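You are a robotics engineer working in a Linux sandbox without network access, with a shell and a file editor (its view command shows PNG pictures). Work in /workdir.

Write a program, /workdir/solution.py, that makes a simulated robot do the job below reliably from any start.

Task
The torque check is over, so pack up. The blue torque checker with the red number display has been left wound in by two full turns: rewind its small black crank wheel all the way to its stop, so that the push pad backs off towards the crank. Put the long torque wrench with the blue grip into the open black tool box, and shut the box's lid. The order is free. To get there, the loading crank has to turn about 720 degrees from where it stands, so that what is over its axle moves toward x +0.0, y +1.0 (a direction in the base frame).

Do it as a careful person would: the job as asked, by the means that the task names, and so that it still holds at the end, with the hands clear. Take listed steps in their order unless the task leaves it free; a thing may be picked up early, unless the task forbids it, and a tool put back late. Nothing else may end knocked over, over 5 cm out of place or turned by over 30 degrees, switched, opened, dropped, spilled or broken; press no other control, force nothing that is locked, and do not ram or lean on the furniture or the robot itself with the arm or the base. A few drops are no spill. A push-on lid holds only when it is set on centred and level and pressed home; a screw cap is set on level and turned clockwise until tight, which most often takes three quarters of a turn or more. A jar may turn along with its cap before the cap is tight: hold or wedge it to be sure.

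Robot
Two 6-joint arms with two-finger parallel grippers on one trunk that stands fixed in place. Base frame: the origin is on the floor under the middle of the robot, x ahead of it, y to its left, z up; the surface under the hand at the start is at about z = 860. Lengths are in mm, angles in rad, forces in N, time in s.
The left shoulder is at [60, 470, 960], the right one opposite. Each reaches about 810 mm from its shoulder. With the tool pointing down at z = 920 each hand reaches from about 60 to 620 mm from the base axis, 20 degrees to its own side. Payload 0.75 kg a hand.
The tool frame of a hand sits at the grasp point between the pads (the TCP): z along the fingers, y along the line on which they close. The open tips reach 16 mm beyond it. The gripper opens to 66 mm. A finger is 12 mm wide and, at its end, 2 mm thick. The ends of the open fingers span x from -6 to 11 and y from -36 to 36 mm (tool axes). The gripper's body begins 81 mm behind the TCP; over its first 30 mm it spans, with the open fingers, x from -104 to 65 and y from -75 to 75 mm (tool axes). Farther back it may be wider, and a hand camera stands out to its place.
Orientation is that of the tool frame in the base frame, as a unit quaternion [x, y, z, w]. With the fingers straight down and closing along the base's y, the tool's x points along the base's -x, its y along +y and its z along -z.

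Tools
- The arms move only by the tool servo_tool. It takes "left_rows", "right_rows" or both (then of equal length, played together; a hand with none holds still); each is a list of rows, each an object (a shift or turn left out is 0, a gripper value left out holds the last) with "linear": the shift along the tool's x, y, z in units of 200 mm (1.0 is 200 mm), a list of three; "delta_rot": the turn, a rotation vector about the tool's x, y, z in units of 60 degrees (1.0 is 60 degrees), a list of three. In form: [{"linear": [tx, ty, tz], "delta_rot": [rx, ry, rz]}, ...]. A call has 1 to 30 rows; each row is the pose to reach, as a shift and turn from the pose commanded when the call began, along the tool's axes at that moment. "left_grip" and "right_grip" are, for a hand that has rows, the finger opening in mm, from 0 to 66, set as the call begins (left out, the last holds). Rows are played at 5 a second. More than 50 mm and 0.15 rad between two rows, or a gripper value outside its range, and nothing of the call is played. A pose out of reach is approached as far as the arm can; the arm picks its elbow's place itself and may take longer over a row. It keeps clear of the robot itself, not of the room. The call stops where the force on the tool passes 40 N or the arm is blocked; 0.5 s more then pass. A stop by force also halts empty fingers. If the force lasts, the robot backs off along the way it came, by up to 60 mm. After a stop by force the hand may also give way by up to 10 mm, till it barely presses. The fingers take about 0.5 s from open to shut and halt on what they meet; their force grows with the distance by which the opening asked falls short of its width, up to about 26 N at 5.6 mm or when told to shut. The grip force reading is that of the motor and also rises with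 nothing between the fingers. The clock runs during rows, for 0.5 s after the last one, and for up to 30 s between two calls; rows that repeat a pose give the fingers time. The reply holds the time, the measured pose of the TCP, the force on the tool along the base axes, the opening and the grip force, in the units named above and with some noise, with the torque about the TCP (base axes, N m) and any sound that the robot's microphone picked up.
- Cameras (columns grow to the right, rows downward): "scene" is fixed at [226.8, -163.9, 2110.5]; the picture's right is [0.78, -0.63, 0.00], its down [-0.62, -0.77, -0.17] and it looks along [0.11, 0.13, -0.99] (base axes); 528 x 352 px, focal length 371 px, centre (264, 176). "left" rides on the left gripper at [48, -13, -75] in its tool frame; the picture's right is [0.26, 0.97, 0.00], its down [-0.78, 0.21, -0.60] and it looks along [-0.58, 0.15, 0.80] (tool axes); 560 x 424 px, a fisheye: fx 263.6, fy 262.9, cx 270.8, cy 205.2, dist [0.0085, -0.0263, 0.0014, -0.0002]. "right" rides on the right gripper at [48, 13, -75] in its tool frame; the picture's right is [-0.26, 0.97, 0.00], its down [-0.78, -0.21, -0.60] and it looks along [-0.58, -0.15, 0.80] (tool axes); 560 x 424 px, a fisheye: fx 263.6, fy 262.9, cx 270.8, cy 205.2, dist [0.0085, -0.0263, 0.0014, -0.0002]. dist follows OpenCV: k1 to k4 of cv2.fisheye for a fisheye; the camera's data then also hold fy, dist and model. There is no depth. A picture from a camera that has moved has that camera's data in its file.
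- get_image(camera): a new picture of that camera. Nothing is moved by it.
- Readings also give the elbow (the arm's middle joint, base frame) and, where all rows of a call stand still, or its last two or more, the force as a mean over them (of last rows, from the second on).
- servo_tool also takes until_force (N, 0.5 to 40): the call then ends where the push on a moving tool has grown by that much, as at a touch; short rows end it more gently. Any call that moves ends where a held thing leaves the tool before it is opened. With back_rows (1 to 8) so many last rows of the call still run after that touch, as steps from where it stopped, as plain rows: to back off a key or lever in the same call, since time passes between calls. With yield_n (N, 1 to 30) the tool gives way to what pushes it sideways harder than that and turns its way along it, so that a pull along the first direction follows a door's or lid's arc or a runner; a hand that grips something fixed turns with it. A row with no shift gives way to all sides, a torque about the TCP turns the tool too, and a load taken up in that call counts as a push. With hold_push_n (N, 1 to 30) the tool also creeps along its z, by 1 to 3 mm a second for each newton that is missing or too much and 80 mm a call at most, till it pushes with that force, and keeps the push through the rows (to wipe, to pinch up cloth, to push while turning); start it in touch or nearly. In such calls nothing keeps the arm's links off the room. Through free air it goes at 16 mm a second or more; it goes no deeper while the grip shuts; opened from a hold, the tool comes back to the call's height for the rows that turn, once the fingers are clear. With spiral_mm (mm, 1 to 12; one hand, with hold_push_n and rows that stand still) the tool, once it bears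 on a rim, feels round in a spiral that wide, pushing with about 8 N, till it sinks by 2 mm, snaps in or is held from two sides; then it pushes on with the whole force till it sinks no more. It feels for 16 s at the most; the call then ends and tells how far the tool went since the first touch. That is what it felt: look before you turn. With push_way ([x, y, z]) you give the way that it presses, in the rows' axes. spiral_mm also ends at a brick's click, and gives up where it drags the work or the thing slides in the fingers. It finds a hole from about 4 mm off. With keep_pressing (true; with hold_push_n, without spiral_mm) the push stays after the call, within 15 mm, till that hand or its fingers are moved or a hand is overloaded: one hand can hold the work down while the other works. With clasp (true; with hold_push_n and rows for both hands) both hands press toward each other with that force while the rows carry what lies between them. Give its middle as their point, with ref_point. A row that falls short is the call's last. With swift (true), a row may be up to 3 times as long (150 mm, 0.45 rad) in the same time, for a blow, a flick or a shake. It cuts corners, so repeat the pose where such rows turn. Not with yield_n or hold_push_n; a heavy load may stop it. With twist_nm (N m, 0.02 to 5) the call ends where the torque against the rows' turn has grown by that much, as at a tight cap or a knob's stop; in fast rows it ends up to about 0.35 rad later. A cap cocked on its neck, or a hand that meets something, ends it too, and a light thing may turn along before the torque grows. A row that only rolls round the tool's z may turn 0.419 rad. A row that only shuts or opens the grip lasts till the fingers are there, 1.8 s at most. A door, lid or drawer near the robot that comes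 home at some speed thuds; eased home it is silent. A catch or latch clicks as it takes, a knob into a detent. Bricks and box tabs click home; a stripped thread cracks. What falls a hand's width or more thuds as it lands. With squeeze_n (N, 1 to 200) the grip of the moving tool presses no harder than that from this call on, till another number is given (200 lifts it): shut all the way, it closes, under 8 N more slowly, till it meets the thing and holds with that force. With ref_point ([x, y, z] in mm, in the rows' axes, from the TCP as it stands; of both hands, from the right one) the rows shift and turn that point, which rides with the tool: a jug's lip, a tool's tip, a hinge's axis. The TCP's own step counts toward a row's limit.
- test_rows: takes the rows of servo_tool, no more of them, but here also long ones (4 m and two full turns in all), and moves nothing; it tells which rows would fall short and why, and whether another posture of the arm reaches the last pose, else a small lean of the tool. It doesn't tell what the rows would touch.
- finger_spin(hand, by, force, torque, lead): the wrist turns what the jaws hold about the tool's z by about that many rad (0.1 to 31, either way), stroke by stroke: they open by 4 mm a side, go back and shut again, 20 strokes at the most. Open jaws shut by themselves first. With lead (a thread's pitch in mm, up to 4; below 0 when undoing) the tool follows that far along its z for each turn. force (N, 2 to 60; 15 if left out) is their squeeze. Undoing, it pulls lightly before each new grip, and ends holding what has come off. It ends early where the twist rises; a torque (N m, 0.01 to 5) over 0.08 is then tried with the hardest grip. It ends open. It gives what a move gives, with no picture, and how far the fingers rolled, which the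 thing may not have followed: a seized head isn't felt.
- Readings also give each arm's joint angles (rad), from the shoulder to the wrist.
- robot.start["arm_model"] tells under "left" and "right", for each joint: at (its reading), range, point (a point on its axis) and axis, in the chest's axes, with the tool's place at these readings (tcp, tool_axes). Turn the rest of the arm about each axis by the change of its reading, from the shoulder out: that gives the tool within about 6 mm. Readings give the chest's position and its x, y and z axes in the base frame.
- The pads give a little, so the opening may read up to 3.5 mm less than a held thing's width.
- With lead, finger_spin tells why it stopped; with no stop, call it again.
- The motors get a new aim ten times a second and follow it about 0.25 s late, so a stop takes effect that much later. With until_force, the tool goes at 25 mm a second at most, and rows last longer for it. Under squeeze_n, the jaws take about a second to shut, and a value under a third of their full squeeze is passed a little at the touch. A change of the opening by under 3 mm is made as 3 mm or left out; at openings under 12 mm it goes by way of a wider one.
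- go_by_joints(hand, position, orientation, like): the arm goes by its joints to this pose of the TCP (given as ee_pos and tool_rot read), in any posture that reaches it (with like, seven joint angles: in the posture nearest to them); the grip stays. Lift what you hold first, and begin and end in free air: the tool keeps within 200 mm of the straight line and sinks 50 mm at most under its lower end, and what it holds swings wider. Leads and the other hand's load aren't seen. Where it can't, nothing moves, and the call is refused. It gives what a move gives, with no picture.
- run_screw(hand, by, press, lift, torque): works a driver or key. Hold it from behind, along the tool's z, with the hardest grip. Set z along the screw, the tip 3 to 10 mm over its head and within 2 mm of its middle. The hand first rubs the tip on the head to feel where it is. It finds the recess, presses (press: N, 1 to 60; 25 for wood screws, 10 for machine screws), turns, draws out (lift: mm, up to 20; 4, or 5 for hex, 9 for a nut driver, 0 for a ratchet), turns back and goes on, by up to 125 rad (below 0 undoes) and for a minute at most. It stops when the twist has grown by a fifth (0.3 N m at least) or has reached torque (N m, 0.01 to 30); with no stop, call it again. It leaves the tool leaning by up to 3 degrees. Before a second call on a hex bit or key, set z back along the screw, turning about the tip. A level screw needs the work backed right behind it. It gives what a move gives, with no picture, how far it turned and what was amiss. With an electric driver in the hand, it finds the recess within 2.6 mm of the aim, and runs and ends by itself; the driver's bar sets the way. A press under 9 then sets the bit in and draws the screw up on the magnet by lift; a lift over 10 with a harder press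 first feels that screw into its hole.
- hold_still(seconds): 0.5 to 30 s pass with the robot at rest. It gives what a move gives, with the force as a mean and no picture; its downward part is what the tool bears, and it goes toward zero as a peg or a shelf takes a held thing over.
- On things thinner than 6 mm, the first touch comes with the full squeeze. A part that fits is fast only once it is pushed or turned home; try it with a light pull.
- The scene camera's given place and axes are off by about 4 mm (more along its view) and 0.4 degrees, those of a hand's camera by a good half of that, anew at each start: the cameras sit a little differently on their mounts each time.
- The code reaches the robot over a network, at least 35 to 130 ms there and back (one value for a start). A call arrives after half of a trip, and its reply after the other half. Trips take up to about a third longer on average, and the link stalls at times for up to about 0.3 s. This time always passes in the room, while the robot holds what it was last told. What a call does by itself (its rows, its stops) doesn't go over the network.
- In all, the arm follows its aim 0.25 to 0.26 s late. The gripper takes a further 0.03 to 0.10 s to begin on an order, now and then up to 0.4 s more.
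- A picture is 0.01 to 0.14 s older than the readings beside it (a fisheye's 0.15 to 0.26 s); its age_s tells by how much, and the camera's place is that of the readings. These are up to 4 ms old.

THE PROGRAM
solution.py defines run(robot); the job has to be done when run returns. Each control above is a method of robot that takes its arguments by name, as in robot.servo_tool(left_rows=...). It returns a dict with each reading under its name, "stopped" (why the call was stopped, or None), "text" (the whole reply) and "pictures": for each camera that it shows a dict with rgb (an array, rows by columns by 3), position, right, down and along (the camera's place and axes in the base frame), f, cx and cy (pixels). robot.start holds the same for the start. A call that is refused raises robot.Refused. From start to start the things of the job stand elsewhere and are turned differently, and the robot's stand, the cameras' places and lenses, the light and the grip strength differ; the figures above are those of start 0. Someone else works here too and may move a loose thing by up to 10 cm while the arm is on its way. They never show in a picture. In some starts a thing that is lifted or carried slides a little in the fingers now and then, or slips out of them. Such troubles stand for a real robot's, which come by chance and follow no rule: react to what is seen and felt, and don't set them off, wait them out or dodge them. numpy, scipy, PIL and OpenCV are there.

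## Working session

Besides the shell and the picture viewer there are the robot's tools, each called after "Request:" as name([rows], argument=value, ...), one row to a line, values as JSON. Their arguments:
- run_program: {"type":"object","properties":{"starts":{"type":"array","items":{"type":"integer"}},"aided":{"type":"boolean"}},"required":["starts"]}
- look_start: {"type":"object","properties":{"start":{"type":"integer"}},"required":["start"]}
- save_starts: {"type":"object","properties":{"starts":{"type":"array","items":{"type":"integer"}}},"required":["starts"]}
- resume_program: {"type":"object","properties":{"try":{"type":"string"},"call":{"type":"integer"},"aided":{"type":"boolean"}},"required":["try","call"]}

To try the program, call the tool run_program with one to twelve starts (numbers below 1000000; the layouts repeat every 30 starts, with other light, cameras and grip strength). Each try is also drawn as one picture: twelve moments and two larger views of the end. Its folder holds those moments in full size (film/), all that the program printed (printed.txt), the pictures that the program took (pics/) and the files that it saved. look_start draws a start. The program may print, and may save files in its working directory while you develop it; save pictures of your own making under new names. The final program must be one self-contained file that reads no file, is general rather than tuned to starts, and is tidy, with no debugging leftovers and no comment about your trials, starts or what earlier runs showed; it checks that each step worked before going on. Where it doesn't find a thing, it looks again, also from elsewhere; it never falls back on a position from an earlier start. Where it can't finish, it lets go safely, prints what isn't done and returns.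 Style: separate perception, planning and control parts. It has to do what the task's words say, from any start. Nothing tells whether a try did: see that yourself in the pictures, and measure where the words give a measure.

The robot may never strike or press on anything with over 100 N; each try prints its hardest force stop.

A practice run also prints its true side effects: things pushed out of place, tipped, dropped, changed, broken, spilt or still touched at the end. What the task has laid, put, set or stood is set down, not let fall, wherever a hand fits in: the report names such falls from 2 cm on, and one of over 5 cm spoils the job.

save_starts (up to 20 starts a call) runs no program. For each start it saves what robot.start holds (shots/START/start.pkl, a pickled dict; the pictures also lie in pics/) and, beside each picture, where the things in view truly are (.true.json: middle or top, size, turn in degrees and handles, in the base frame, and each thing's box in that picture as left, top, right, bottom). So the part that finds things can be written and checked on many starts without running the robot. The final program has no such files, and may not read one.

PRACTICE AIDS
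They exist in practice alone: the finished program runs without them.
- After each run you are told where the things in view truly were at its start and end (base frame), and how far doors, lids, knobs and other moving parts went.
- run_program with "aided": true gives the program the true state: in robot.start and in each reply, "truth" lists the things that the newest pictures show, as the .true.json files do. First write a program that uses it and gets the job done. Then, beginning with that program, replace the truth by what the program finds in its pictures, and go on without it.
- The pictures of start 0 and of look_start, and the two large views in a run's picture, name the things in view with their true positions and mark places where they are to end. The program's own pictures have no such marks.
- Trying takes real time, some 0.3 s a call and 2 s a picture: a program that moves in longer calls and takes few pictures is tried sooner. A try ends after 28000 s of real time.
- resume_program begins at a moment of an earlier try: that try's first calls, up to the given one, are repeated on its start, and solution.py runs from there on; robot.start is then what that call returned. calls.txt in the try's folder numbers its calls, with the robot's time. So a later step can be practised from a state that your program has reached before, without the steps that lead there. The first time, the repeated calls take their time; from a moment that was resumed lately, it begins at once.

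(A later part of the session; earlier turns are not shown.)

```bash
cd /workdir; cat src/d_planning.py src/e_plan_jobs.py
```

```text
# ======================================================================================
# Planning
# ======================================================================================

class Kinematics:
    """An arm's six joints: waist, shoulder, elbow, forearm roll, wrist bend, tool roll.

    Only postures with the elbow up and a positive wrist bend are used, so a pose has one solution.
    """
    TOOL = np.column_stack([-Z, Y, X])
    LEAST_BEND = 0.2

    def __init__(self, model, chest):
        shoulder, elbow, wrist = (np.array(model["point"][i]) for i in (1, 3, 5))
        self.shoulder = shoulder + chest
        self.upper, self.fore = np.linalg.norm(elbow - shoulder), np.linalg.norm(wrist - elbow)
        self.hand = np.linalg.norm(model["tcp"] - wrist)
        self.crook = np.arctan2((elbow - shoulder)[0], (elbow - shoulder)[2]) - model["at"][1]
        self.low, self.high = np.array(model["range"])[[0, 1, 3, 4, 5, 6]].T
        self.low[4] = self.LEAST_BEND

    def links(self, q):
        """Elbow position(s) and tool pose(s) for joint angles (..., 6)."""
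        waist = turn(Z, q[..., 0])
        elbow = self.shoulder + (waist @ turn(Y, q[..., 1] + self.crook))[..., 2] * self.upper
        forearm = waist @ turn(Y, q[..., 1] + q[..., 2] - np.pi / 2)
        hand = forearm @ turn(X, q[..., 3]) @ turn(Y, q[..., 4]) @ turn(X, q[..., 5])
        return elbow, frame(elbow + forearm[..., 0] * self.fore + hand[..., 0] * self.hand, hand @ self.TOOL)

    def pose(self, q):
        return self.links(q)[1]

    def joints(self, pose):
        """Joint angles for tool pose(s); the arm is stretched out towards what it cannot reach."""
        wrist = pose[..., :3, 3] - pose[..., :3, 2] * self.hand - self.shoulder
        out, up = np.hypot(wrist[..., 0], wrist[..., 1]), wrist[..., 2]
        span = np.hypot(out, up)
        waist = np.arctan2(wrist[..., 1], wrist[..., 0])
        spread = (self.upper ** 2 + span ** 2 - self.fore ** 2) / (2 * self.upper * span)
        lean = np.arctan2(out, up) - np.arccos(np.clip(spread, -1, 1))
        dip = -np.arctan2(up - self.upper * np.cos(lean), out - self.upper * np.sin(lean))
        m = np.swapaxes(turn(Z, waist) @ turn(Y, dip), -1, -2) @ pose[..., :3, :3] @ self.TOOL.T
        return np.stack([waist, lean - self.crook, dip - lean + self.crook + np.pi / 2,
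                         np.arctan2(m[..., 1, 0], -m[..., 2, 0]), np.arccos(np.clip(m[..., 0, 0], -1, 1)),
                         np.arctan2(m[..., 0, 1], m[..., 0, 2])], -1)

    def elbow_bend(self, q):
        return q[..., 2] - self.crook

    def slack(self, q):
        """How far the joints are from their limits, and the elbow from being straight."""
        to_limits = np.minimum(q - self.low, self.high - q).min(-1)
        return np.minimum(to_limits, 0.5 * (self.elbow_bend(q) - 0.35))


TIP = 16.0
CAMERA_PLACE, CAMERA_GAZE = np.array([48.0, 0, -75]), unit([-0.58, 0, 0.8])
BODY_SPHERES = np.array(
    [(x, y, -92, 15) for x in (-8, 10) for y in np.linspace(-61, 61, 6)]
    + [(x, y, z, r) for x, z, r in ((53, -86, 14), (-72, -122, 20), (-96, -116, 20)) for y in (-11, 11)]
    + [(-45, 0, -128, 14), (-5, 0, -120, 28), (0, 0, -157, 35), (0, 0, -197, 38)])


def finger_spheres(opening):
    """Spheres (x, y, z, radius) that cover the fingers, in the tool frame, from the tips back."""
    finger = (3, 2, 12, 4), (5, 4, 5, 5), (7, 7, -3, 7), (11, 12, -20, 9), (15, 16, -38, 12), (17, 18, -58, 12)
    return np.array([(i * x, j * (opening / 2 + y), z, r) for x, y, z, r in finger for i in (-1, 1) for j in (-1, 1)])


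def hand_spheres(opening, tips):
    fingers = finger_spheres(opening)
    return np.vstack([fingers if tips else fingers[-8:], BODY_SPHERES])


def wrench_spheres(in_hand):
    """Spheres that cover a wrench whose pose in the tool frame is `in_hand`, also if it tips in the fingers."""
    points = carry(frame(rotation=turn(Y, rad([-16, 0, 16]))) @ in_hand, np.outer(np.linspace(-152, 152, 11), X))
    return np.insert(points.reshape(-1, 3), 3, 16.0, 1)


def arm_spheres(kin, q, hand):
    """Centres (..., n, 3) and radii of the spheres that cover an arm with its hand."""
    elbow, tool = kin.links(q)
    wrist = tool[..., :3, 3] - tool[..., :3, 2] * kin.hand
    fore, upper = np.linspace(0.13, 1, 8)[:, None], np.linspace(0.15, 0.6, 4)[:, None]
    centres = [carry(tool, hand[:, :3]), wrist[..., None, :] * (1 - fore) + elbow[..., None, :] * fore,
               elbow[..., None, :] * (1 - upper) + kin.shoulder * upper]
    return np.concatenate(centres, -2), np.concatenate([hand[:, 3], [36, 34, 30, 26, 26, 26, 32, 42], [38] * 4])


def arm_solids(kin, q):
    """A resting arm as an obstacle for the other one."""
    elbow, tool = kin.links(q)
    wrist = tool[:3, 3] - tool[:3, 2] * kin.hand
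    solids = blocks(tool, (-115, 65, -75, 75, -235, -75), (-30, 30, -62, 62, -75, TIP))
    for start, end in ((kin.shoulder - 100 * Z, kin.shoulder), (kin.shoulder, elbow), (elbow, wrist)):
        along = Rotation.align_vectors([end - start], [X])[0].as_matrix()
        solids += blocks(frame(start, along), (-35, np.linalg.norm(end - start) + 35, -38, 38, -38, 38))
    return solids


def clearance(kin, q, hand, solids):
    """Least distance between the arm at joint angles (..., 6) and the solids."""
    centres, radii = arm_spheres(kin, q, hand)
    flat = centres.reshape(-1, 3).astype(np.float32)
    least = np.full(len(flat), np.inf, np.float32)
    for pose, half in solids:
        pose = pose.astype(np.float32)
        beyond = np.maximum(np.abs((flat - pose[:3, 3]) @ pose[:3, :3]) - half.astype(np.float32), 0)
        least = np.minimum(least, np.einsum("ij,ij->i", beyond, beyond))
    return (np.sqrt(least).reshape(centres.shape[:-1]) - radii).min(-1)


def room(kin, poses, hand, solids):
    """Rates paths (n, k, 4, 4) by their least clearance, less a charge near the joints' limits.

    `solids` holds one list of obstacles for each of the k steps. Paths that can't be followed get -inf.
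    """
    q = kin.joints(poses)
    slack = kin.slack(q).min(-1)
    usable = (slack > 0.03) & (np.abs(np.diff(q, axis=1)).max((1, 2), initial=0) < 1.0)
    rating = np.full(len(poses), -np.inf)
    if usable.any():
        gaps = np.min([clearance(kin, q[usable, k], hand, around) for k, around in enumerate(solids)], 0)
        rating[usable] = np.minimum(gaps, 28) - 80 * np.maximum(0.22 - slack[usable], 0)
    return rating


SWAY = np.array([1, 1, 1, 0.5, 0.5, 0.4])


def joint_line(start, end, step=0.05):
    return np.linspace(start, end, 2 + int((np.abs(end - start) * SWAY).max() / step))[1:]


def plan_route(kin, start, goal, hand, solids):
    """Joint angles along a way through free air, found by growing random trees from both ends."""
    rng = np.random.default_rng(0)
    ends = np.array([start, goal])
    end_gaps = clearance(kin, ends, hand, solids)
    least_slack = min(0.12, kin.slack(ends).min() - 0.01)

    def free(q, wanted):
        """Tells where the arm has room and a bent elbow; near the way's ends, as much as they have will do."""
        from_ends = (np.abs(q[:, None] - ends) * SWAY).max(-1)
        least_gap = np.minimum(wanted, (end_gaps - 3 + 60 * from_ends).min(-1))
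        least_bend = np.minimum(0.95, (kin.elbow_bend(ends) - 0.03 + 0.2 * from_ends).min(-1))
        return ((clearance(kin, q, hand, solids) >= least_gap) & (kin.elbow_bend(q) >= least_bend)
                & (kin.slack(q) >= least_slack))

    def grow(tree, target, wanted):
        """Extends a tree (a list of ways from its root) towards the target and returns the new way."""
        way = tree[np.argmin(np.linalg.norm((np.array([way[-1] for way in tree]) - target) * SWAY, axis=1))]
        line = joint_line(way[-1], target)
        for q in line[np.cumprod(free(line, wanted)) > 0]:
            way = way + [q]
            tree.append(way)
        return way

    def straightened(way, wanted):
        route, here = [], 0
        while here < len(way) - 1:
            there = next((k for k in range(len(way) - 1, here + 1, -1)
                          if free(joint_line(way[here], way[k]), wanted).all()), here + 1)
            route += list(joint_line(way[here], way[there]))
            here = there
        return route

    for wanted in (35, 22, 10):
        spread = np.linspace(0.4, 2, 2400)[:, None]
        between = kin.pose(start + rng.uniform(-0.1, 1.1, spread.shape) * (goal - start))
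        shifts = spread * rng.normal((-60, 0, 40), (110, 110, 70), (len(spread), 3))
        swings = spread * rng.normal(0, (0.2, 0.2, 0.6), (len(spread), 3))
        targets = kin.joints(frame(between[:, :3, 3] + shifts, spin(swings) @ between[:, :3, :3]))
        trees = [[start]], [[goal]]
        for k, target in enumerate([goal, *targets[free(targets, wanted)]]):
            one = grow(trees[k % 2], target, wanted)
            other = grow(trees[1 - k % 2], one[-1], wanted)
            if np.allclose(one[-1], other[-1]):
                way = (one + other[::-1])[::1 if k % 2 == 0 else -1]
                back = straightened([start, *straightened(way, wanted)][::-1], wanted)
                return np.array([goal, *back][-2::-1])
    raise Trouble("there is no free way for the arm")


def hand_attitudes(tilts):
    """Rotations of a hand that is tilted from pointing down, to all sides and rolled all ways, and their tilts."""
    tilt, bearing, roll = lattice(rad(tilts), rad(np.arange(0, 360, 20)), rad(np.arange(0, 360, 45))).T
    return turn(Z, bearing) @ turn(Y, tilt) @ turn(Z, roll - bearing) @ POINTING_DOWN, tilt


def plan_lookout(kins, spot, solids):
    """The rating, arm and tool pose from which a hand's camera looks down at a spot most steeply."""
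    rotations, tilt = hand_attitudes(np.arange(0, 76, 15))
    gazes = rotations @ CAMERA_GAZE
    poses, plans = frame(spot - 370 * gazes - rotations @ CAMERA_PLACE, rotations), []
    for side, kin in kins.items():
        rating = room(kin, poses[:, None], hand_spheres(66, tips=True), [solids[side]]) - 60 * (1 + gazes[:, 2]) - 3 * tilt
        plans.append((rating.max(), side, poses[np.argmax(rating)]))
    return max(plans, key=lambda plan: plan[0])


# ---- the wrench ----------------------------------------------------------------------

PICK_OPENING, AROUND_OPENING, DROP_OPENING = 50.0, 40.0, 30.0
LOOK_HEIGHT, CLOSE_LOOK_HEIGHT, OVER_RIM = 110.0, 55.0, 45.0


def wrench_grasp(flip, pitch, roll, along=Wrench.BALANCE):
    """Tool pose(s) in the frame of a lying wrench, the fingers across it."""
    rotation = turn(X, roll) @ turn(Y, pitch) @ turn(Z, flip) @ POINTING_DOWN
    return frame(np.multiply.outer(along, X) - rotation[..., 2] * (TIP - 12), rotation)


def way_to_grip(grasp):
    """How far the fingers of a grasp at the balance point can go along the shaft before they meet the grip."""
    finger_width = np.interp(-np.arcsin(grasp[..., 0, 2]), rad([-50, -12, 16, 50]), (17, 11, 15.5, 29))
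    return Wrench.GRIP_FROM - Wrench.BALANCE - finger_width


def awkwardness(pitch, roll):
    return 9 * np.abs(pitch) + 12 * np.abs(roll) + 12 * roll ** 2


def rising(poses, heights):
    """Paths (n, k, 4, 4) that go straight up from the poses."""
    return shifted(poses[:, None], np.outer(heights, Z))


def grasp_room(kin, paths, solids):
    """Rates paths of a hand that reaches down to the ground, which only its fingertips may come near."""
    standing, steps = [(pose, half) for pose, half in solids if pose[2, 3] + half[2] > BENCH + 10], paths.shape[1]
    return np.minimum(room(kin, paths, hand_spheres(PICK_OPENING, tips=False), [solids] * steps),
                      room(kin, paths, finger_spheres(AROUND_OPENING), [standing] * steps) + 5)


def unrolled(in_hand):
    """The held wrench's pose in the tool frame, rolled about its shaft so that the hand is above it."""
    shaft = unit(in_hand[:3, 0] * (1, 0, 1))
    upright = np.column_stack([shaft, Y, np.cross(shaft, Y)])
    return frame(in_hand[:3, 3], upright if upright[2, 2] < 0 else upright * (1, -1, -1))


def plan_placing(kin, box, in_hand, solids, start):
    """The rating and the tool's path of the best way to lower a held wrench to the box's floor.

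    It comes in tipped and levels out inside, which leaves more room at its ends and shortens the reach.
    """
    end, nearer, across, roll, tip = lattice((0, np.pi), (0, 10, 20), (-24, -12, 0, 12, 24), rad([-12, -6, 0, 6, 12]),
                                             rad([-30, -22, -14, 14, 22, 30])).T
    rest, half = box.FLOOR + Wrench.RADIUS, Wrench.HALF_LENGTH
    low_end_inset, low_end_height, part = np.array([(22, box.RIM + OVER_RIM, 1), (22, box.RIM - 25, 1), (8, rest + 45, 0.8),
                                                    (0, rest + 30, 0.3), (0, rest + 25, 0), (0, rest, 0)]).T
    tips = np.outer(tip, part)
    along = np.sign(tip)[:, None] * (nearer[:, None] + half - low_end_inset - half * np.cos(tips))
    middles = np.broadcast_arrays(along, across[:, None], low_end_height + half * np.abs(np.sin(tips)))
    attitudes = turn(Y, tips) @ (turn(Z, end) @ turn(X, roll))[:, None]
    paths = box.pose @ frame(np.stack(middles, -1), attitudes) @ np.linalg.inv(unrolled(in_hand))
    rating = room(kin, paths, hand_spheres(DROP_OPENING, tips=False), [solids] * len(part))
    rating -= 0.025 * nearer ** 2 + 0.05 * np.abs(across) + 8 * np.abs(roll) + 10 * (np.abs(tip) - rad(14))
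    rating -= 0.7 * np.abs(kin.joints(paths[:, 0]) - start)[:, 3:].sum(-1)
    return rating.max(), paths[np.argmax(rating)]


def rated_grasps(kin, wrench, solids):
    """The arm's grasps of a lying wrench, each as (rating, tool pose in the wrench's frame, joints when lifted)."""
    rolls = rad(np.arange(-40, 41, 5))
    for flip, pitch in lattice((0, np.pi), rad([-50, -45, *range(-40, 41, 8), 45, 50])):
        grasps = wrench_grasp(flip, pitch, rolls)
        feeling = shifted(grasps, np.outer(way_to_grip(grasps), X))
        paths = wrench.pose @ np.concatenate([feeling[:, None], rising(grasps, (0, 40, LOOK_HEIGHT))], 1)
        lifted = kin.joints(paths[:, -1])
        rating = grasp_room(kin, paths, solids) - awkwardness(pitch, rolls) - 20 * np.maximum(1.1 - kin.elbow_bend(lifted), 0)
        best = np.argmax(rating)
        if rating[best] > -18:
            yield rating[best] - 0.7 * abs(lifted[best, 5]) - 0.5 * flip, grasps[best], lifted[best]


def plan_pick(kins, wrench, box, solids):
    """The rating, arm and grasp that best suit taking the wrench from where it lies to the box."""
    plans = [(-np.inf, None, None)]
    for side, kin in kins.items():
        for picking, grasp, lifted in rated_grasps(kin, wrench, solids[side]):
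            placing, _ = plan_placing(kin, box, np.linalg.inv(grasp), solids[side], lifted)
            plans.append((0.6 * min(picking, placing) + 0.2 * (picking + placing), side, grasp))
    return max(plans, key=lambda plan: plan[0])


def plan_sliding(kins, wrench, box, solids, shifts):
    """The rating, arm, and grasp and shift that best slide the wrench out of a tight spot, to be picked up there."""
    along, flip, pitch, roll = lattice((-120, -80, -40, 0, 40, 90, 140), (0, np.pi), rad(np.arange(-40, 41, 20)),
                                       rad(np.arange(-36, 37, 9))).T
    grasps, plans = wrench_grasp(flip, pitch, roll, along), [(-np.inf, None, None)]
    for shift in shifts:
        later = plan_pick(kins, Wrench(shifted(wrench.pose, shift)), box, solids)[0]
        holds = wrench.pose @ grasps
        paths = np.concatenate([rising(holds, (LOOK_HEIGHT, 40, 0)), rising(shifted(holds, shift), (0, 60))], 1)
        for side, kin in kins.items():
            sliding = grasp_room(kin, paths, solids[side]) - awkwardness(pitch, roll) - 0.03 * np.abs(along)
            rating = 0.9 * min(sliding.max(), later) + 0.05 * (sliding.max() + later)
            plans.append((rating, side, (grasps[np.argmax(sliding)], shift)))
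    return max(plans, key=lambda plan: plan[0])


# ---- the lid -------------------------------------------------------------------------

LID_GAP, LID_TIPPED = 30.0, rad(48)


def resting_on_lid(spots, rotations):
    """Tool poses in the lid's frame at which the shut fingers, turned as given, bear on its top at the spots."""
    poses = frame(spots - TIP * rotations[..., 2], rotations)
    fingers = finger_spheres(0)
    x, y, z = np.moveaxis(carry(poses, fingers[:, :3]), -1, 0)
    beside = np.maximum(np.maximum(Box.LID_FRONT - y, np.abs(x) - Box.HALF_LENGTH), 0)
    below = np.where(beside < fingers[:, 3], np.sqrt(np.abs(fingers[:, 3] ** 2 - beside ** 2)) - z, -np.inf)
    return shifted(poses, (Box.LID_TOP + below.max(-1))[..., None] * Z)


def lid_stroke(box, spot, rotations, angles):
    """Paths that start clear of the lid and bear on a spot of its top at each angle; the hand keeps its attitude."""
    lids = box.lid_pose(angles)
    holds = resting_on_lid(spot, np.swapaxes(lids[:, :3, :3], 1, 2) @ rotations[:, None])
    return np.concatenate([lids[0] @ shifted(holds[:, :1], LID_GAP * Z), lids @ holds], 1)


def plan_tipping(kins, joints, box, solids):
    """The rating, arm and path that best tip the lid forward from behind, till its weight takes it down."""
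    angles = np.linspace(box.lid, min(box.lid - 0.2, LID_TIPPED), 6)
    rotations, tilt = hand_attitudes(np.arange(0, 121, 15))
    swept = [replace(box, lid=angle).solids()[Box.BODY_SOLIDS:] for angle in np.linspace(0, angles[-1], 5)]
    plans = []
    for side, kin in kins.items():
        around = [solids[side] + replace(box, lid=angle).solids() + (sum(swept, []) if angle < Box.FALLS_FROM else [])
                  for angle in (box.lid, *angles)]
        for along, radius in lattice((-160, -110, 0, 110, 160), (150, 170)):
            paths = lid_stroke(box, np.array([along, -radius, 0]), rotations, angles)
            rating = room(kin, paths, BODY_SPHERES, around) - 3 * tilt - 0.025 * abs(along)
            rating -= 0.7 * np.abs(kin.joints(paths[:, 0]) - joints[side])[:, 3:].sum(-1)
            rating -= 0.06 * np.linalg.norm(np.diff(paths[:, 1:, :3, 3], axis=1), axis=-1).sum(-1)
            plans.append((rating.max(), side, paths[np.argmax(rating)]))
    return max(plans, key=lambda plan: plan[0])


def plan_pressing(kins, joints, box, solids):
    """The rating, arm and path (over the lid, then on it) that best press the lid's front into its catch."""
    rotations, tilt = hand_attitudes(np.arange(0, 61, 10))
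    shut, plans = replace(box, lid=0.0), []
    for side, kin in kins.items():
        for along in (-130, -65, 0, 65, 130):
            paths = lid_stroke(shut, np.array([along, Box.LID_FRONT + 30, 0]), rotations, np.zeros(1))
            paths[:, 0, 2, 3] += -Box.LID_FRONT * np.sin(box.lid)
            rating = room(kin, paths, BODY_SPHERES, [solids[side] + shut.solids()] * 2) - 14 * tilt - 0.03 * abs(along)
            rating -= 0.7 * np.abs(kin.joints(paths[:, 0]) - joints[side])[:, 3:].sum(-1)
            plans.append((rating.max(), side, paths[np.argmax(rating)]))
    return max(plans, key=lambda plan: plan[0])


# ---- the crank -----------------------------------------------------------------------

def crank_lookout(checker, lean):
    """The tool pose from which the hand's camera sees the wheel's face with the peg."""
    attitude = turn(X, -lean) @ turn(Y, rad(-10)) @ POINTING_DOWN
    return checker.pose @ frame(Checker.peg(0, -43) - 90 * attitude[:, 2] * (0, 1, 1), attitude)


def crank_stroke(checker, lean, roll, peg):
    """Whether to pinch, and the tool's path, for the next part of a turn. The hand leans about the axle.

    The fingers push the peg while it is on their side of the wheel. Otherwise they pinch the wheel's rim.
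    """
    peg = wrap(peg - lean + rad(155)) - rad(155)
    pinch = peg < rad(-50)
    if pinch:
        first, last, tips, tilt = max(rad(-60), peg + rad(65)), rad(60), (np.mean(Checker.WHEEL_SPAN), 0, -9), 0
    else:
        first, last, tips, tilt = peg - rad(20), rad(58), (-45, -17, -16), rad(-10)
    attitude = turn(Y, tilt) @ turn(Z, roll) @ POINTING_DOWN
    places = Checker.peg(np.arange(first, last, rad(2)), 0) + tips - TIP * attitude[:, 2]
    return pinch, checker.pose @ frame(rotation=turn(X, -lean)) @ frame(places, attitude)


def plan_cranking(kins, checker, solids):
    """The rating, arm, and lean and roll of its hand, that leave the most room for the strokes."""
    plans, hand = [], hand_spheres(20, tips=True)
    for lean, roll in lattice(rad(np.arange(0, 56, 5)), rad([90, -90])):
        strokes = [crank_stroke(checker, lean, roll, lean + peg)[1][::8] for peg in rad([-45, 180])]
        poses = np.concatenate([*strokes, [crank_lookout(checker, lean)]])[:, None]
        for side, kin in kins.items():
            rating = room(kin, poses, hand, [solids[side] + checker.solids(with_crank=False)]).min()
            plans.append((rating - 20 * abs(lean - rad(30)) + np.sign(roll), side, (lean, roll)))
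    return max(plans, key=lambda plan: plan[0])
```

```bash
cd /workdir; cat src/g_arm.py; cat dev/dbg.py; cat mk.sh; cat lg.py
```

```text
# ======================================================================================
# Control
# ======================================================================================

NO_LOAD = np.empty((0, 4))


class Arm:
    """Drives one arm. The soft joints trail their command, so each command leads by that lag.

    At long reach, a shoulder and an elbow that drag against each other read as a force that stops the robot.
    So there the arm goes slowly, makes no fine corrections, and doesn't pull up its shoulder on the way down.
    """
    LAG = np.array([0.003, 0.018, 0.010, 0.005, 0.005, 0.005])
    SAG = np.array([0, 0.010, 0.003, 0, 0, 0])
    ROWS_PER_CALL = 30
    STRETCHED, NEARLY_STRAIGHT = 1.0, 0.8

    def __init__(self, robot, side):
        self.robot, self.side = robot, side
        self.kin = Kinematics(robot.start["arm_model"][side], np.array(robot.start["chest position"]))
        self.reading = robot.start
        self.home = self.commanded = self.pose
        self.sense = np.zeros(6)
        self.bias = np.array([0, -0.010, 0, 0, 0, 0])
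        self.clicks, self.load = 0, NO_LOAD

    @property
    def pose(self):
        rotation = Rotation.from_quat(self.reading[self.side + "_tool_rot"]).as_matrix()
        return frame(self.reading[self.side + "_ee_pos"], rotation)

    @property
    def joints(self):
        return self.kin.joints(self.pose)

    @property
    def bend(self):
        return self.kin.elbow_bend(self.joints)

    @property
    def is_loaded(self):
        return len(self.load) > 0

    @property
    def opening(self):
        return self.reading[self.side + "_opening"]

    def short_of(self, goal):
        return goal[:3, 3] - self.pose[:3, 3]

    def _play(self, commands, **options):
        """Sends commanded poses as rows. Returns False if the robot stopped the move."""
        for first in range(0, len(commands), self.ROWS_PER_CALL):
            part = commands[first:first + self.ROWS_PER_CALL]
            rows = [{"linear": (step[:3, 3] / 200).tolist(),
                     "delta_rot": (rotation_vector(step[:3, :3]) / rad(60)).tolist()}
                    for step in np.linalg.inv(self.commanded) @ np.array(part)]
            self.reading = self.robot.servo_tool(**{self.side + "_rows": rows}, **options)
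            self.clicks += "click" in self.reading["text"]
            self.commanded = part[-1]
            if self.reading["stopped"]:
                self.commanded, self.sense = self.pose, np.zeros(6)
                return False
        return True

    def attempt(self, poses):
        """Takes the tool through the poses. Returns False if the robot stopped it."""
        before, height, commands = self.joints, self.pose[2, 3], [self.commanded]
        for pose, q in zip(poses, self.kin.joints(np.array(poses))):
            self.sense = np.clip(self.sense + (q - before) / 0.004, -1, 1)
            if pose[2, 3] < height - 2 and self.kin.elbow_bend(q) < self.STRETCHED:
                self.sense[1] = 1
            before, height = q, pose[2, 3]
            for command in self.paced(commands[-1], q + self.LAG * self.sense + self.bias - self.SAG * self.is_loaded):
                commands += list(pose_line(commands[-1], command, 45, 0.14))
        return self._play(commands[1:])

    def paced(self, start, goal):
        """Poses from a start pose to goal joints, which lie the closer the longer the reach is."""
        q = self.kin.joints(start)
        pace = np.interp(self.kin.elbow_bend(np.array([q, goal])).min(), (0.95, 1.35), (0.016, 0.08))
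        return self.kin.pose(np.linspace(q, goal, 2 + int(np.abs(goal - q)[1:3].max() / pace))[1:])

    def follow(self, poses):
        """Takes the tool through free air. After a stop at long reach it goes on, as long as it is on its way."""
        poses = np.array(poses)
        for _ in range(10):
            if self.attempt(poses):
                return
            astray = np.linalg.norm(poses[:, :3, 3] - self.pose[:3, 3], axis=1).min() > 35
            if astray or "force" not in self.reading["stopped"] or self.bend > self.STRETCHED:
                break
            poses = self.rest_of(poses)
        raise Trouble(f"the {self.side} arm was stopped: {self.reading['stopped']}")

    def rest_of(self, poses):
        """The poses of a way that still lie ahead of the arm."""
        nearest = np.argmin(np.abs((self.kin.joints(poses) - self.joints) * SWAY).sum(1))
        return poses[min(nearest + 1, len(poses) - 1):]

    def back_out(self, way):
        """Goes back along a way, from as far as the tool has got."""
        self.follow(self.rest_of(way[::-1]))

    def move(self, goal, step=20):
        self.follow(pose_line(self.pose, goal, step))

    def settle(self, goal, step=20, within=3):
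        """Moves straight to a goal in free air and corrects what the joints fall short."""
        for _ in range(3):
            if np.linalg.norm(self.short_of(goal)) < (within if self.bend > self.NEARLY_STRAIGHT else 16):
                break
            self.move(goal, step)
            if np.linalg.norm(self.short_of(goal)) > 32:
                raise Trouble(f"the {self.side} arm is held back")
            if self.bend > self.STRETCHED:
                self.bias = np.clip(self.bias + 0.6 * (self.kin.joints(goal) - self.joints), -0.04, 0.04)

    def travel(self, goal, solids):
        """Goes to a goal by a way on which the arm and its load keep clear of the solids."""
        hand = np.vstack([hand_spheres(self.opening, tips=True), self.load])
        self.follow(self.kin.pose(plan_route(self.kin, self.joints, self.kin.joints(goal), hand, solids)))
        self.settle(goal, within=7)

    def drive(self, path, piece=12, most_lead=17):
        """Drives a load along a closely spaced path, leading as far as it takes. Returns False if the load resists."""
        places, here, lead = path[:, :3, 3], 0, 0.0
        for _ in range(len(path) // 3 + 4):
            goal = min(here + piece, len(path) - 1)
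            way = unit(places[goal] - places[here])
            went = self.attempt(shifted(path[np.linspace(here, goal, 4).astype(int)[1:]], lead * way))
            reached = np.argmin(np.linalg.norm(places - self.pose[:3, 3], axis=1))
            if reached > len(path) - 4:
                return True
            if not went or (lead == most_lead and reached < here + 2):
                break
            here, lead = reached, np.clip(lead + 0.7 * self.short_of(path[goal]) @ way, 0, most_lead)
        return False

    def touch_down(self, start, reach):
        """Lowers the tool from `start` in small steps until it stops following, and lets it rest there."""
        for depth in np.arange(4, reach + 1, 4):
            goal, before = shifted(start, -depth * Z), self.pose
            if self.attempt([goal]) and self.short_of(before)[2] < 1.7 and self.short_of(goal)[2] < -6:
                break
        self.relax()

    def relax(self):
        """Stops pressing: commands the pose that the tool has."""
        self.sense = np.zeros(6)
        self.attempt([self.pose])

    def grip(self, opening, squeeze=200):
        self.load = NO_LOAD
        self._play([self.commanded] * 4, **{self.side + "_grip": opening, "squeeze_n": squeeze})


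# ---------------- development logging (not part of the final program) ----------------
import sys, traceback
np.set_printoptions(precision=1,suppress=True,linewidth=250)
_LOG=open('log.txt','w')
_print=print
def log(*a): _print(*a,file=_LOG,flush=True)
KNOWN={}; NCALL=[0]
def _note(rep):
    t=rep.get('truth')
    if t:
        if isinstance(t,dict): t=t.get('things',t)
        KNOWN.update({x['name']:x for x in t})
def _state(arm):
    if not KNOWN: return ''
    w=KNOWN.get('torque wrench'); b=KNOWN.get('tool box'); l=KNOWN.get('tool box lid'); c=KNOWN.get('loading crank')
    s=''
    if w: s+=' W%s %.0f/%.0f p%.0f'%([int(v) for v in w['centre']],w['yaw'],w['tilt'],np.degrees(np.arcsin(np.clip((w['foot_top_z'][1]-w['foot_top_z'][0]-27)/332,0,1))))
    if b: s+=' B%s %.0f L%.1f'%([int(v) for v in b['centre'][:2]],b['yaw'],l['now'] if l else -1)
    if c and arm.side=='left' and np.linalg.norm(arm.pose[:3,3]-c['pivot'])<150: s=' C%.1f peg%s'%(720-c['now'],carry(np.linalg.inv(arm.pose),np.array(c['handles'],float))[0])
    return s
_p=Arm._play
def _play(self,commands,**o):
    NCALL[0]+=1
    if NCALL[0]>520: raise SystemExit
    r=_p(self,commands,**o); _note(self.reading); R=self.reading
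    st=[f.name for f in traceback.extract_stack()[:-1] if f.name not in('run','_run','_run_module_as_main','is_done','carry_out','work','attempt','_attempt','follow','<module>','_run_code','_run_module_code','run_path','main')][-3:]
    ex=[l for l in R['text'].split('\n') if not l.startswith(('left','right','chest','time_s','stops so far'))]
    log('%.0f'%R['time_s'],self.side[0],'>'.join(st),len(commands),self.pose[:3,3],'o%.1f'%self.opening,'F',np.array(R[self.side+'_force']).round().astype(int),'e%.2f'%self.kin.elbow_bend(self.joints),_state(self),*[e[:90] for e in ex])
    return r
Arm._play=_play
import pickle
_LAGS=open('lags.pkl','wb'); _at=Arm.attempt
def _attempt(self,poses,*a,**k):
    q0=self.joints; r=_at(self,poses,*a,**k)
    st=[f.name for f in traceback.extract_stack()[:-1]][-5:]
    pickle.dump((self.side,st,r,q0,self.kin.joints(np.array(poses)),self.kin.joints(self.commanded),self.joints,self.sense.copy(),self.opening,self.pose,np.array(self.reading[self.side+'_force'])),_LAGS); _LAGS.flush()
    return r
Arm.attempt=_attempt
_LAST=[None]
_bf=best_fit
def best_fit(*a):
    f=_bf(*a); _LAST.append(f); return f
def _wrap(name):
    fn=globals()[name]
    def g(*a,**k):
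        if name=='plan_pick' and traceback.extract_stack()[-2].name=='plan_sliding': return fn(*a,**k)
        del _LAST[:]; r=fn(*a,**k); fits=['w%.0f q%.2f %s'%(f.weight,f.quality,'' if f.values is None or name.startswith('find') else np.array2string(f.values,precision=2)) for f in _LAST]
        d=r
        if isinstance(r,(Box,Wrench,Checker)): d='%s %.1f %s'%(r.pose[:3,3],np.degrees(heading(r.pose)),'lid %.0f'%np.degrees(r.lid) if isinstance(r,Box) else '')
        elif name=='sight_crank' and r: d='%s a%.0f true %s'%(r[0].pose[:3,3],np.degrees(r[1]),KNOWN.get('loading crank',{}).get('pivot'))
        elif name=='held_wrench_droop': d='%.0f'%np.degrees(r)
        elif name=='plan_cranking': d='%.0f %s %s'%(r[0],r[1],np.degrees(r[2]))
        elif name in('plan_pick',) and r[1]: d='%.0f %s z%s x%s'%(r[0],r[1],np.array2string(r[2][:3,2],precision=2),r[2][:3,0])
        elif name=='plan_sliding': d='%.0f %s'%(r[0],r[1] and (r[1],r[2][0][:3,3],r[2][0][:3,2],r[2][1]))
        elif name.startswith('plan') and r[1]: d='%.0f %s %s z%s'%(r[0],r[1],r[2][[0,-1],:3,3].round().tolist(),r[2][0,:3,2])
        log('  #',name,d,*fits); return r
    globals()[name]=g
for _n in 'find_box find_checker find_wrench sight_crank sight_lying_wrench held_wrench_slide held_wrench_droop plan_pick plan_sliding plan_tipping plan_pressing plan_cranking'.split(): _wrap(_n)
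def print(*a): _print(*a); log('!!',*a)
_run=run
def run(robot):
    _note(robot.start); _run(robot)
#!/bin/bash
# usage: mk.sh [experiment files...]   builds /tmp/sol.py and solution.py
cd /workdir; cat $(LC_ALL=C ls src/*.py) > /tmp/sol.py
if [ $# -gt 0 ]; then cat /tmp/sol.py dev/dbg.py "$@" > solution.py; fi
import sys,glob,re
# usage: lg.py RUN [pattern] : compact log; consecutive lines of one step are merged
def show(d,pat=None,full=False):
    L=open(d+'/log.txt').read().split('\n'); out=[]; prev=None; n=0
    for l in L:
        l=l.replace('_run_module_as_main>','').replace('>settle>move','>settle').replace('settle>move','settle'); l=re.sub(r' +',' ',l).replace('[ ','[').replace('. ',' ').replace(' ]',']')
        w=l.split(' ')
        key=w[2] if len(w)>3 and w[0].isdigit() else None
        note=key and re.search('heard|stopped|left the',l)
        if key and key==prev and not full and not note and not last_note: n+=1; out[-1]=l+' x%d'%n
        else: n=1; out.append(l)
        prev=key; last_note=note
    for l in out:
        if not pat or re.search(pat,l): print(l[:210])
if __name__=='__main__':
    full='-f' in sys.argv; a=[x for x in sys.argv if x!='-f']
    for d in sorted(glob.glob('/workdir/runs/%s_*'%a[1])): print('==',d[14:]); show(d,a[2] if len(a)>2 else None,full)
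```

```bash
cd /workdir; cat src/h_task.py
```

```text
class Workplace:
    """The two arms, and what the cameras have shown of the bench."""
    SPOTS = [(430, y, BENCH) for y in (-350, 350, 0)]

    def __init__(self, robot):
        self.robot = robot
        self.arms = {side: Arm(robot, side) for side in ("left", "right")}
        self.kins = {side: arm.kin for side, arm in self.arms.items()}
        self.scene = self.box = self.checker = self.wrench = None
        self.clutter = []

    @property
    def joints(self):
        return {side: arm.joints for side, arm in self.arms.items()}

    @property
    def clicks(self):
        return sum(arm.clicks for arm in self.arms.values())

    def view(self, camera):
        picture = self.robot.get_image(camera=camera)["pictures"][camera]
        if camera == "scene":
            parts = [arm_spheres(arm.kin, arm.joints, hand_spheres(arm.opening, tips=True)) for arm in self.arms.values()]
            return View(picture, np.vstack([np.column_stack(part) for part in parts]))
        arm = self.arms[camera]
        fingers = finger_spheres(arm.opening)
        return View(picture, np.column_stack([carry(arm.pose, fingers[:, :3]), fingers[:, 3]]))

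    def search(self, name, find, open_box=None):
        """Looks for a thing in the scene; failing that, with the hands elsewhere and with their cameras."""
        found = find(self.scene)
        for spot in ([open_box.pose[:3, 3]] if open_box else []) + self.SPOTS:
            if found is not None:
                break
            rating, side, pose = plan_lookout(self.kins, spot, self.obstacles(self.box, self.checker))
            if rating > 0:
                self.travel(self.arms[side], pose)
                view = self.view(side)
                if open_box:
                    align_view(view, self.arms[side].pose, open_box)
                found = find(view) or find(self.view("scene"))
                self.go_home(self.arms[side])
        if found is None:
            raise Trouble(f"the {name} is not to be seen")
        return found

    def survey(self, with_wrench=False):
        """Brings the hands out of the way and finds the things anew."""
        for arm in self.arms.values():
            self.go_home(arm)
        self.scene = self.view("scene")
        self.box = self.search("tool box", lambda view: find_box(view, self.box))
        self.checker = find_checker(self.scene, solids_of(self.box)) or self.checker
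        self.wrench = None
        if with_wrench:
            self.wrench = self.search("wrench", lambda view: find_wrench(view, self.box, solids_of(self.checker)),
                                      self.box if self.box.is_open else None)
        self.clutter = find_clutter(self.scene, solids_of(self.box, self.checker, self.wrench))

    def box_has_moved(self, view):
        """Tells whether the view shows the box elsewhere than it was known to be, and notes its new place."""
        seen = find_box(view, self.box)
        if seen is None or seen.is_open != self.box.is_open or not moved(self.box, seen):
            return False
        self.box = seen
        return True

    def obstacles(self, *things):
        """For each arm: the things, the other arm, the room and the clutter."""
        common = BENCH_SOLIDS + (self.checker.surroundings() if self.checker else []) + self.clutter + solids_of(*things)
        return {side: common + arm_solids(other.kin, other.joints)
                for side, other in zip(self.arms, reversed(self.arms.values()))}

    def travel(self, arm, goal):
        """Takes an arm to a goal around all that is known."""
        arm.travel(goal, self.obstacles(self.box, self.checker, self.wrench)[arm.side])

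    def go_home(self, arm):
        if np.linalg.norm(arm.short_of(arm.home)) > 20:
            self.travel(arm, arm.home)


def chosen(plan, what):
    """The arm's side and the details of a rated plan, if it is good enough."""
    rating, side, details = plan
    if rating < -32:
        raise Trouble(f"no hand has the room and reach to {what}")
    return side, details


class WrenchJob:
    """Takes the wrench from where it lies and lays it on the floor of the box."""
    undone = "the wrench is not laid in the box"
    SHAFT_READS, TIGHT, DROOPS = (12, 19.5), 6, rad(15)

    def __init__(self, place):
        self.place, self.taken_from = place, None
        self.in_box = self.unset = self.doubted = False
        self.droops = 0

    def is_done(self):
        place, self.in_box = self.place, False
        for arm in self.carriers():
            self.put_back(arm)
        place.survey(with_wrench=True)
        self.in_box = place.box.holds(place.wrench.ends()).all()
        return self.in_box and not self.unset

    def work(self):
        place = self.place
        if not place.box.is_open:
            raise Trouble("the lid of the box is not open")
        setting = place.kins, place.wrench, place.box, place.obstacles(place.box, place.checker)
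        picking = plan_pick(*setting)
        if picking[0] < self.TIGHT and not self.in_box:
            sliding = plan_sliding(*setting, free_slides(place.scene, place.wrench))
            if sliding[0] > picking[0] + 5:
                side, (grasp, shift) = chosen(sliding, "slide the wrench clear")
                return self.slide(place.arms[side], grasp, shift)
        side, grasp = chosen(picking, "move the wrench")
        arm, in_hand = place.arms[side], np.linalg.inv(grasp)
        self.take(arm, grasp)
        self.lift(arm, in_hand)
        return self.lay_in_box(arm, self.carry_over_box(arm, in_hand))

    def holding(self, arm):
        return self.SHAFT_READS[0] < arm.opening < self.SHAFT_READS[1]

    def check_hold(self, arm):
        if not self.holding(arm):
            raise Trouble("the wrench's shaft is not in the fingers")

    def check_still(self):
        """Makes sure that nobody has moved the wrench or the box. The arm may hide it, so it is doubted only once."""
        place = self.place
        view = place.view("scene")
        if place.box_has_moved(view):
            raise Trouble("the box has been moved")
        seen = find_wrench(view, place.box, solids_of(place.checker), place.wrench)
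        if moved(place.wrench, seen) if seen else not self.doubted:
            self.doubted = seen is None
            raise Trouble("the wrench is not where it was")

    def approach(self, arm, grasp):
        """Brings the open fingers over the wrench, and returns its pose as this arm's readings have it."""
        place, wrench = self.place, self.place.wrench
        arm.grip(PICK_OPENING)
        place.travel(arm, shifted(wrench.pose @ grasp, LOOK_HEIGHT * Z))
        self.check_still()
        arm.settle(shifted(wrench.pose @ grasp, CLOSE_LOOK_HEIGHT * Z), 15)
        self.check_still()
        wrench = sight_lying_wrench(place.view(arm.side), wrench, LIGHT if self.in_box else COOL) or wrench
        arm.settle(shifted(wrench.pose @ grasp, 45 * Z))
        return wrench.pose

    def come_down(self, arm, hold):
        """Lowers the fingers around the wrench to the ground that it lies on, and shuts them."""
        arm.grip(AROUND_OPENING)
        arm.move(shifted(hold, 22 * Z), 8)
        arm.touch_down(shifted(hold, 22 * Z), 40)
        self.pinch(arm)

    def pinch(self, arm):
        arm.grip(DROP_OPENING - 3)
        arm.touch_down(arm.pose, 16)
        arm.grip(0)

    def regrip(self, arm, hold):
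        arm.grip(AROUND_OPENING - 3)
        arm.move(shifted(hold, 3 * Z), 8)
        self.pinch(arm)

    def leave(self, arm):
        arm.grip(AROUND_OPENING)
        arm.move(shifted(arm.pose, 60 * Z), 12)

    def slide(self, arm, grasp, shift):
        lying = self.approach(arm, grasp)
        try:
            self.come_down(arm, lying @ grasp)
            if arm.opening < self.SHAFT_READS[0]:
                raise Trouble("the wrench is not in the fingers")
            arm.move(shifted(arm.pose, 3 * Z))
            arm.move(shifted(arm.pose, shift), 6)
        finally:
            self.leave(arm)

    def take(self, arm, grasp):
        """Takes the wrench's shaft where it balances, which is measured from the start of its grip."""
        lying, way = self.approach(arm, grasp), way_to_grip(grasp)
        try:
            self.come_down(arm, lying @ grasp)
            self.check_hold(arm)
            first, along = arm.pose, lying[:3, 0]
            self.regrip(arm, shifted(first, (self.feel_for_grip(arm, along, way) - way) * along))
            self.check_hold(arm)
        except Trouble:
            self.leave(arm)
            raise

    def feel_for_grip(self, arm, along, aim):
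        """How far along the shaft the fingers begin to shut on the thick grip, which is expected at `aim`."""
        first, thin, thick = arm.pose, -np.inf, np.inf
        for _ in range(6):
            self.regrip(arm, shifted(first, aim * along))
            if arm.opening > self.SHAFT_READS[1]:
                thick = -arm.short_of(first) @ along
            else:
                self.check_hold(arm)
                thin = -arm.short_of(first) @ along
            aim = thick - 12 if np.isinf(thin) else thin + 12 if np.isinf(thick) else (thin + thick) / 2
            if thick - thin < 10:
                return aim
        raise Trouble("the wrench's grip is not to be felt")

    def lift(self, arm, in_hand):
        """Lifts the wrench and looks whether it stays level. If not, a new hold is tried, but only twice."""
        self.place.wrench, self.taken_from, self.unset = None, arm.pose, True
        arm.load = wrench_spheres(in_hand)
        arm.move(shifted(self.taken_from, LOOK_HEIGHT * Z), 12)
        self.check_hold(arm)
        droop = held_wrench_droop(self.place.view(arm.side), Wrench(arm.pose @ unrolled(in_hand)))
        if abs(droop) > self.DROOPS:
            arm.load = wrench_spheres(unrolled(in_hand) @ frame(rotation=turn(Y, droop)))
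            self.droops += 1
            if self.droops <= 2:
                raise Trouble("the wrench droops in the fingers")

    def carry_over_box(self, arm, in_hand):
        """Brings the wrench over the box, looks how it lies in the fingers, and returns its way down."""
        place, sighted = self.place, False
        for _ in range(5):
            solids = place.obstacles(place.box, place.checker)[arm.side]
            rating, path = plan_placing(arm.kin, place.box, in_hand, solids, arm.joints)
            chosen((rating, arm.side, path), "lay the wrench in the box")
            if sighted and len(pose_line(arm.pose, path[0], 36, rad(12))) == 1:
                return np.array([arm.pose, *path[1:]])
            place.travel(arm, path[0])
            self.check_hold(arm)
            view = place.view("scene")
            sighted = not place.box_has_moved(view)
            slide = held_wrench_slide(view, Wrench(arm.pose @ in_hand), place.box.solids())
            in_hand = shifted(in_hand, slide * in_hand[:3, 0])
        raise Trouble("the wrench can't be lined up with the box")

    def lay_in_box(self, arm, path):
        way = pose_way(path[:-1], 12, 0.04)
        try:
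            arm.follow(way[1:])
            arm.settle(way[-1])
            self.set_down(arm, way[-1], 44, DROP_OPENING)
        finally:
            arm.back_out(way)

    def set_down(self, arm, start, reach, opening):
        arm.touch_down(start, reach)
        self.check_hold(arm)
        arm.grip(opening)
        self.unset = False

    def carriers(self):
        """The arms that hold the wrench; one that it has slipped from is marked as empty."""
        for arm in self.place.arms.values():
            if not self.holding(arm):
                arm.load = NO_LOAD
        return [arm for arm in self.place.arms.values() if arm.is_loaded]

    def put_back(self, arm):
        """Sets the held wrench down where it was taken from."""
        over, near = (shifted(self.taken_from, height * Z) for height in (LOOK_HEIGHT, 20))
        self.place.travel(arm, over)
        arm.move(near, 8)
        self.set_down(arm, near, 32, AROUND_OPENING)
        arm.move(over, 12)

    def give_up(self):
        """Sets a wrench that is still held down on whatever lies below."""
        for arm in self.carriers():
            with reporting(self.place.robot):
                self.set_down(arm, arm.pose, arm.pose[2, 3] - BENCH, AROUND_OPENING)
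                self.leave(arm)


class LidJob:
    """Tips the lid forward and presses it into its catch."""
    undone = "the lid of the box is not shut and latched"

    def __init__(self, place):
        self.place, self.clicks_before = place, place.clicks

    def is_done(self):
        self.place.survey()
        return not self.place.box.is_open and self.place.clicks > self.clicks_before

    def work(self):
        if self.place.box.is_open:
            self.tip()
        else:
            self.press()

    def reach_for(self, planner, what):
        """Plans a stroke on the lid and brings the shut fingers to its start."""
        place = self.place
        side, path = chosen(planner(place.kins, place.joints, place.box, place.obstacles(place.checker)), what)
        arm = place.arms[side]
        arm.grip(0)
        place.travel(arm, path[0])
        if place.box_has_moved(place.view("scene")):
            raise Trouble("the box has been moved")
        return arm, path

    def tip(self):
        place = self.place
        arm, path = self.reach_for(plan_tipping, "tip the lid")
        way = pose_way(path, 10)
        try:
            arm.follow(way[1:])
        except Trouble:
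            arm.back_out(way)
            raise
        place.box = find_box(place.view("scene"), place.box) or replace(place.box, lid=Box.ON_CATCH)

    def press(self):
        arm, (over, on) = self.reach_for(plan_pressing, "press the lid")
        clicks = arm.clicks
        arm.move(shifted(on, 18 * Z), 8)
        for depth in range(-12, 53, 4):
            if not arm.attempt([shifted(on, -depth * Z)]) or arm.clicks > clicks:
                break
        arm.move(over, 12)


class CrankJob:
    """Turns the crank stroke by stroke, with a look after each, until it goes no farther."""
    undone = "the crank is not wound back to its stop"
    WOUND_IN, STALLED = rad(720), rad(8)
    OPENING, SQUEEZE, WHEEL_READS = 36, 20, (8, 18)

    def __init__(self, place):
        self.place, self.at_stop = place, False
        self.first_angle, self.angle = None, 0.0

    def is_done(self):
        self.place.survey()
        return self.at_stop

    def work(self):
        place = self.place
        if place.checker is None:
            place.checker = place.search("torque checker", lambda view: find_checker(view, solids_of(place.box)))
        side, (lean, roll) = chosen(plan_cranking(place.kins, place.checker, place.obstacles(place.box)), "turn the crank")
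        arm, lookout = place.arms[side], crank_lookout(place.checker, lean)
        checker = self.sight(arm, lookout)
        while self.angle - self.first_angle < 1.6 * self.WOUND_IN:
            before = self.angle
            resisted = not self.stroke(arm, *crank_stroke(checker, lean, roll, self.angle))
            checker = self.sight(arm, lookout)
            if self.angle - before < self.STALLED:
                self.at_stop = resisted and self.angle - self.first_angle > 0.96 * self.WOUND_IN
                if self.at_stop:
                    return
                raise Trouble("the crank did not follow the hand")
        raise Trouble("the crank turns on without a stop")

    def sight(self, arm, lookout):
        """Notes how the crank stands, and returns the checker's place as this arm's readings have it."""
        place = self.place
        arm.grip(66)
        place.travel(arm, lookout)
        seen = sight_crank(place.view(arm.side), arm.pose, place.checker, solids_of(place.box))
        if seen is None:
            raise Trouble("the hand's camera does not show the crank")
        checker, angle = seen
        self.angle += wrap(angle - self.angle)
        if self.first_angle is None:
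            self.first_angle = self.angle
        return checker

    def stroke(self, arm, pinch, path):
        """Takes the crank along a path. Returns False if it resisted on the way."""
        back = -70 * path[0, :3, 2]
        arm.grip(self.OPENING if pinch else 0)
        self.place.travel(arm, shifted(path[0], back))
        try:
            arm.settle(path[0], 10)
            if pinch:
                arm.grip(0, self.SQUEEZE)
                if not self.WHEEL_READS[0] < arm.opening < self.WHEEL_READS[1]:
                    raise Trouble("the crank's wheel is not in the fingers")
            return arm.drive(path)
        finally:
            arm.relax()
            if pinch:
                arm.grip(self.OPENING)
            arm.move(shifted(arm.pose, back), 12)


@contextmanager
def reporting(robot):
    """Prints what goes wrong, and lets the program go on."""
    try:
        yield
    except (Trouble, robot.Refused) as trouble:
        print(f"Trouble: {trouble}")


def carry_out(job, tries):
    """Works at a job until it checks out as done."""
    for tries_left in range(tries, -1, -1):
        with reporting(job.place.robot):
            if job.is_done():
                return True
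            if tries_left:
                job.work()
    return False


def run(robot):
    place, undone = Workplace(robot), []
    wrench = WrenchJob(place)
    if not carry_out(wrench, 12):
        wrench.give_up()
        undone.append(wrench.undone)
    if not (wrench.in_box and carry_out(LidJob(place), 7)):
        undone.append(LidJob.undone)
    if not carry_out(CrankJob(place), 8):
        undone.append(CrankJob.undone)
    print("Not done: " + "; ".join(undone) if undone else "All done.")
```

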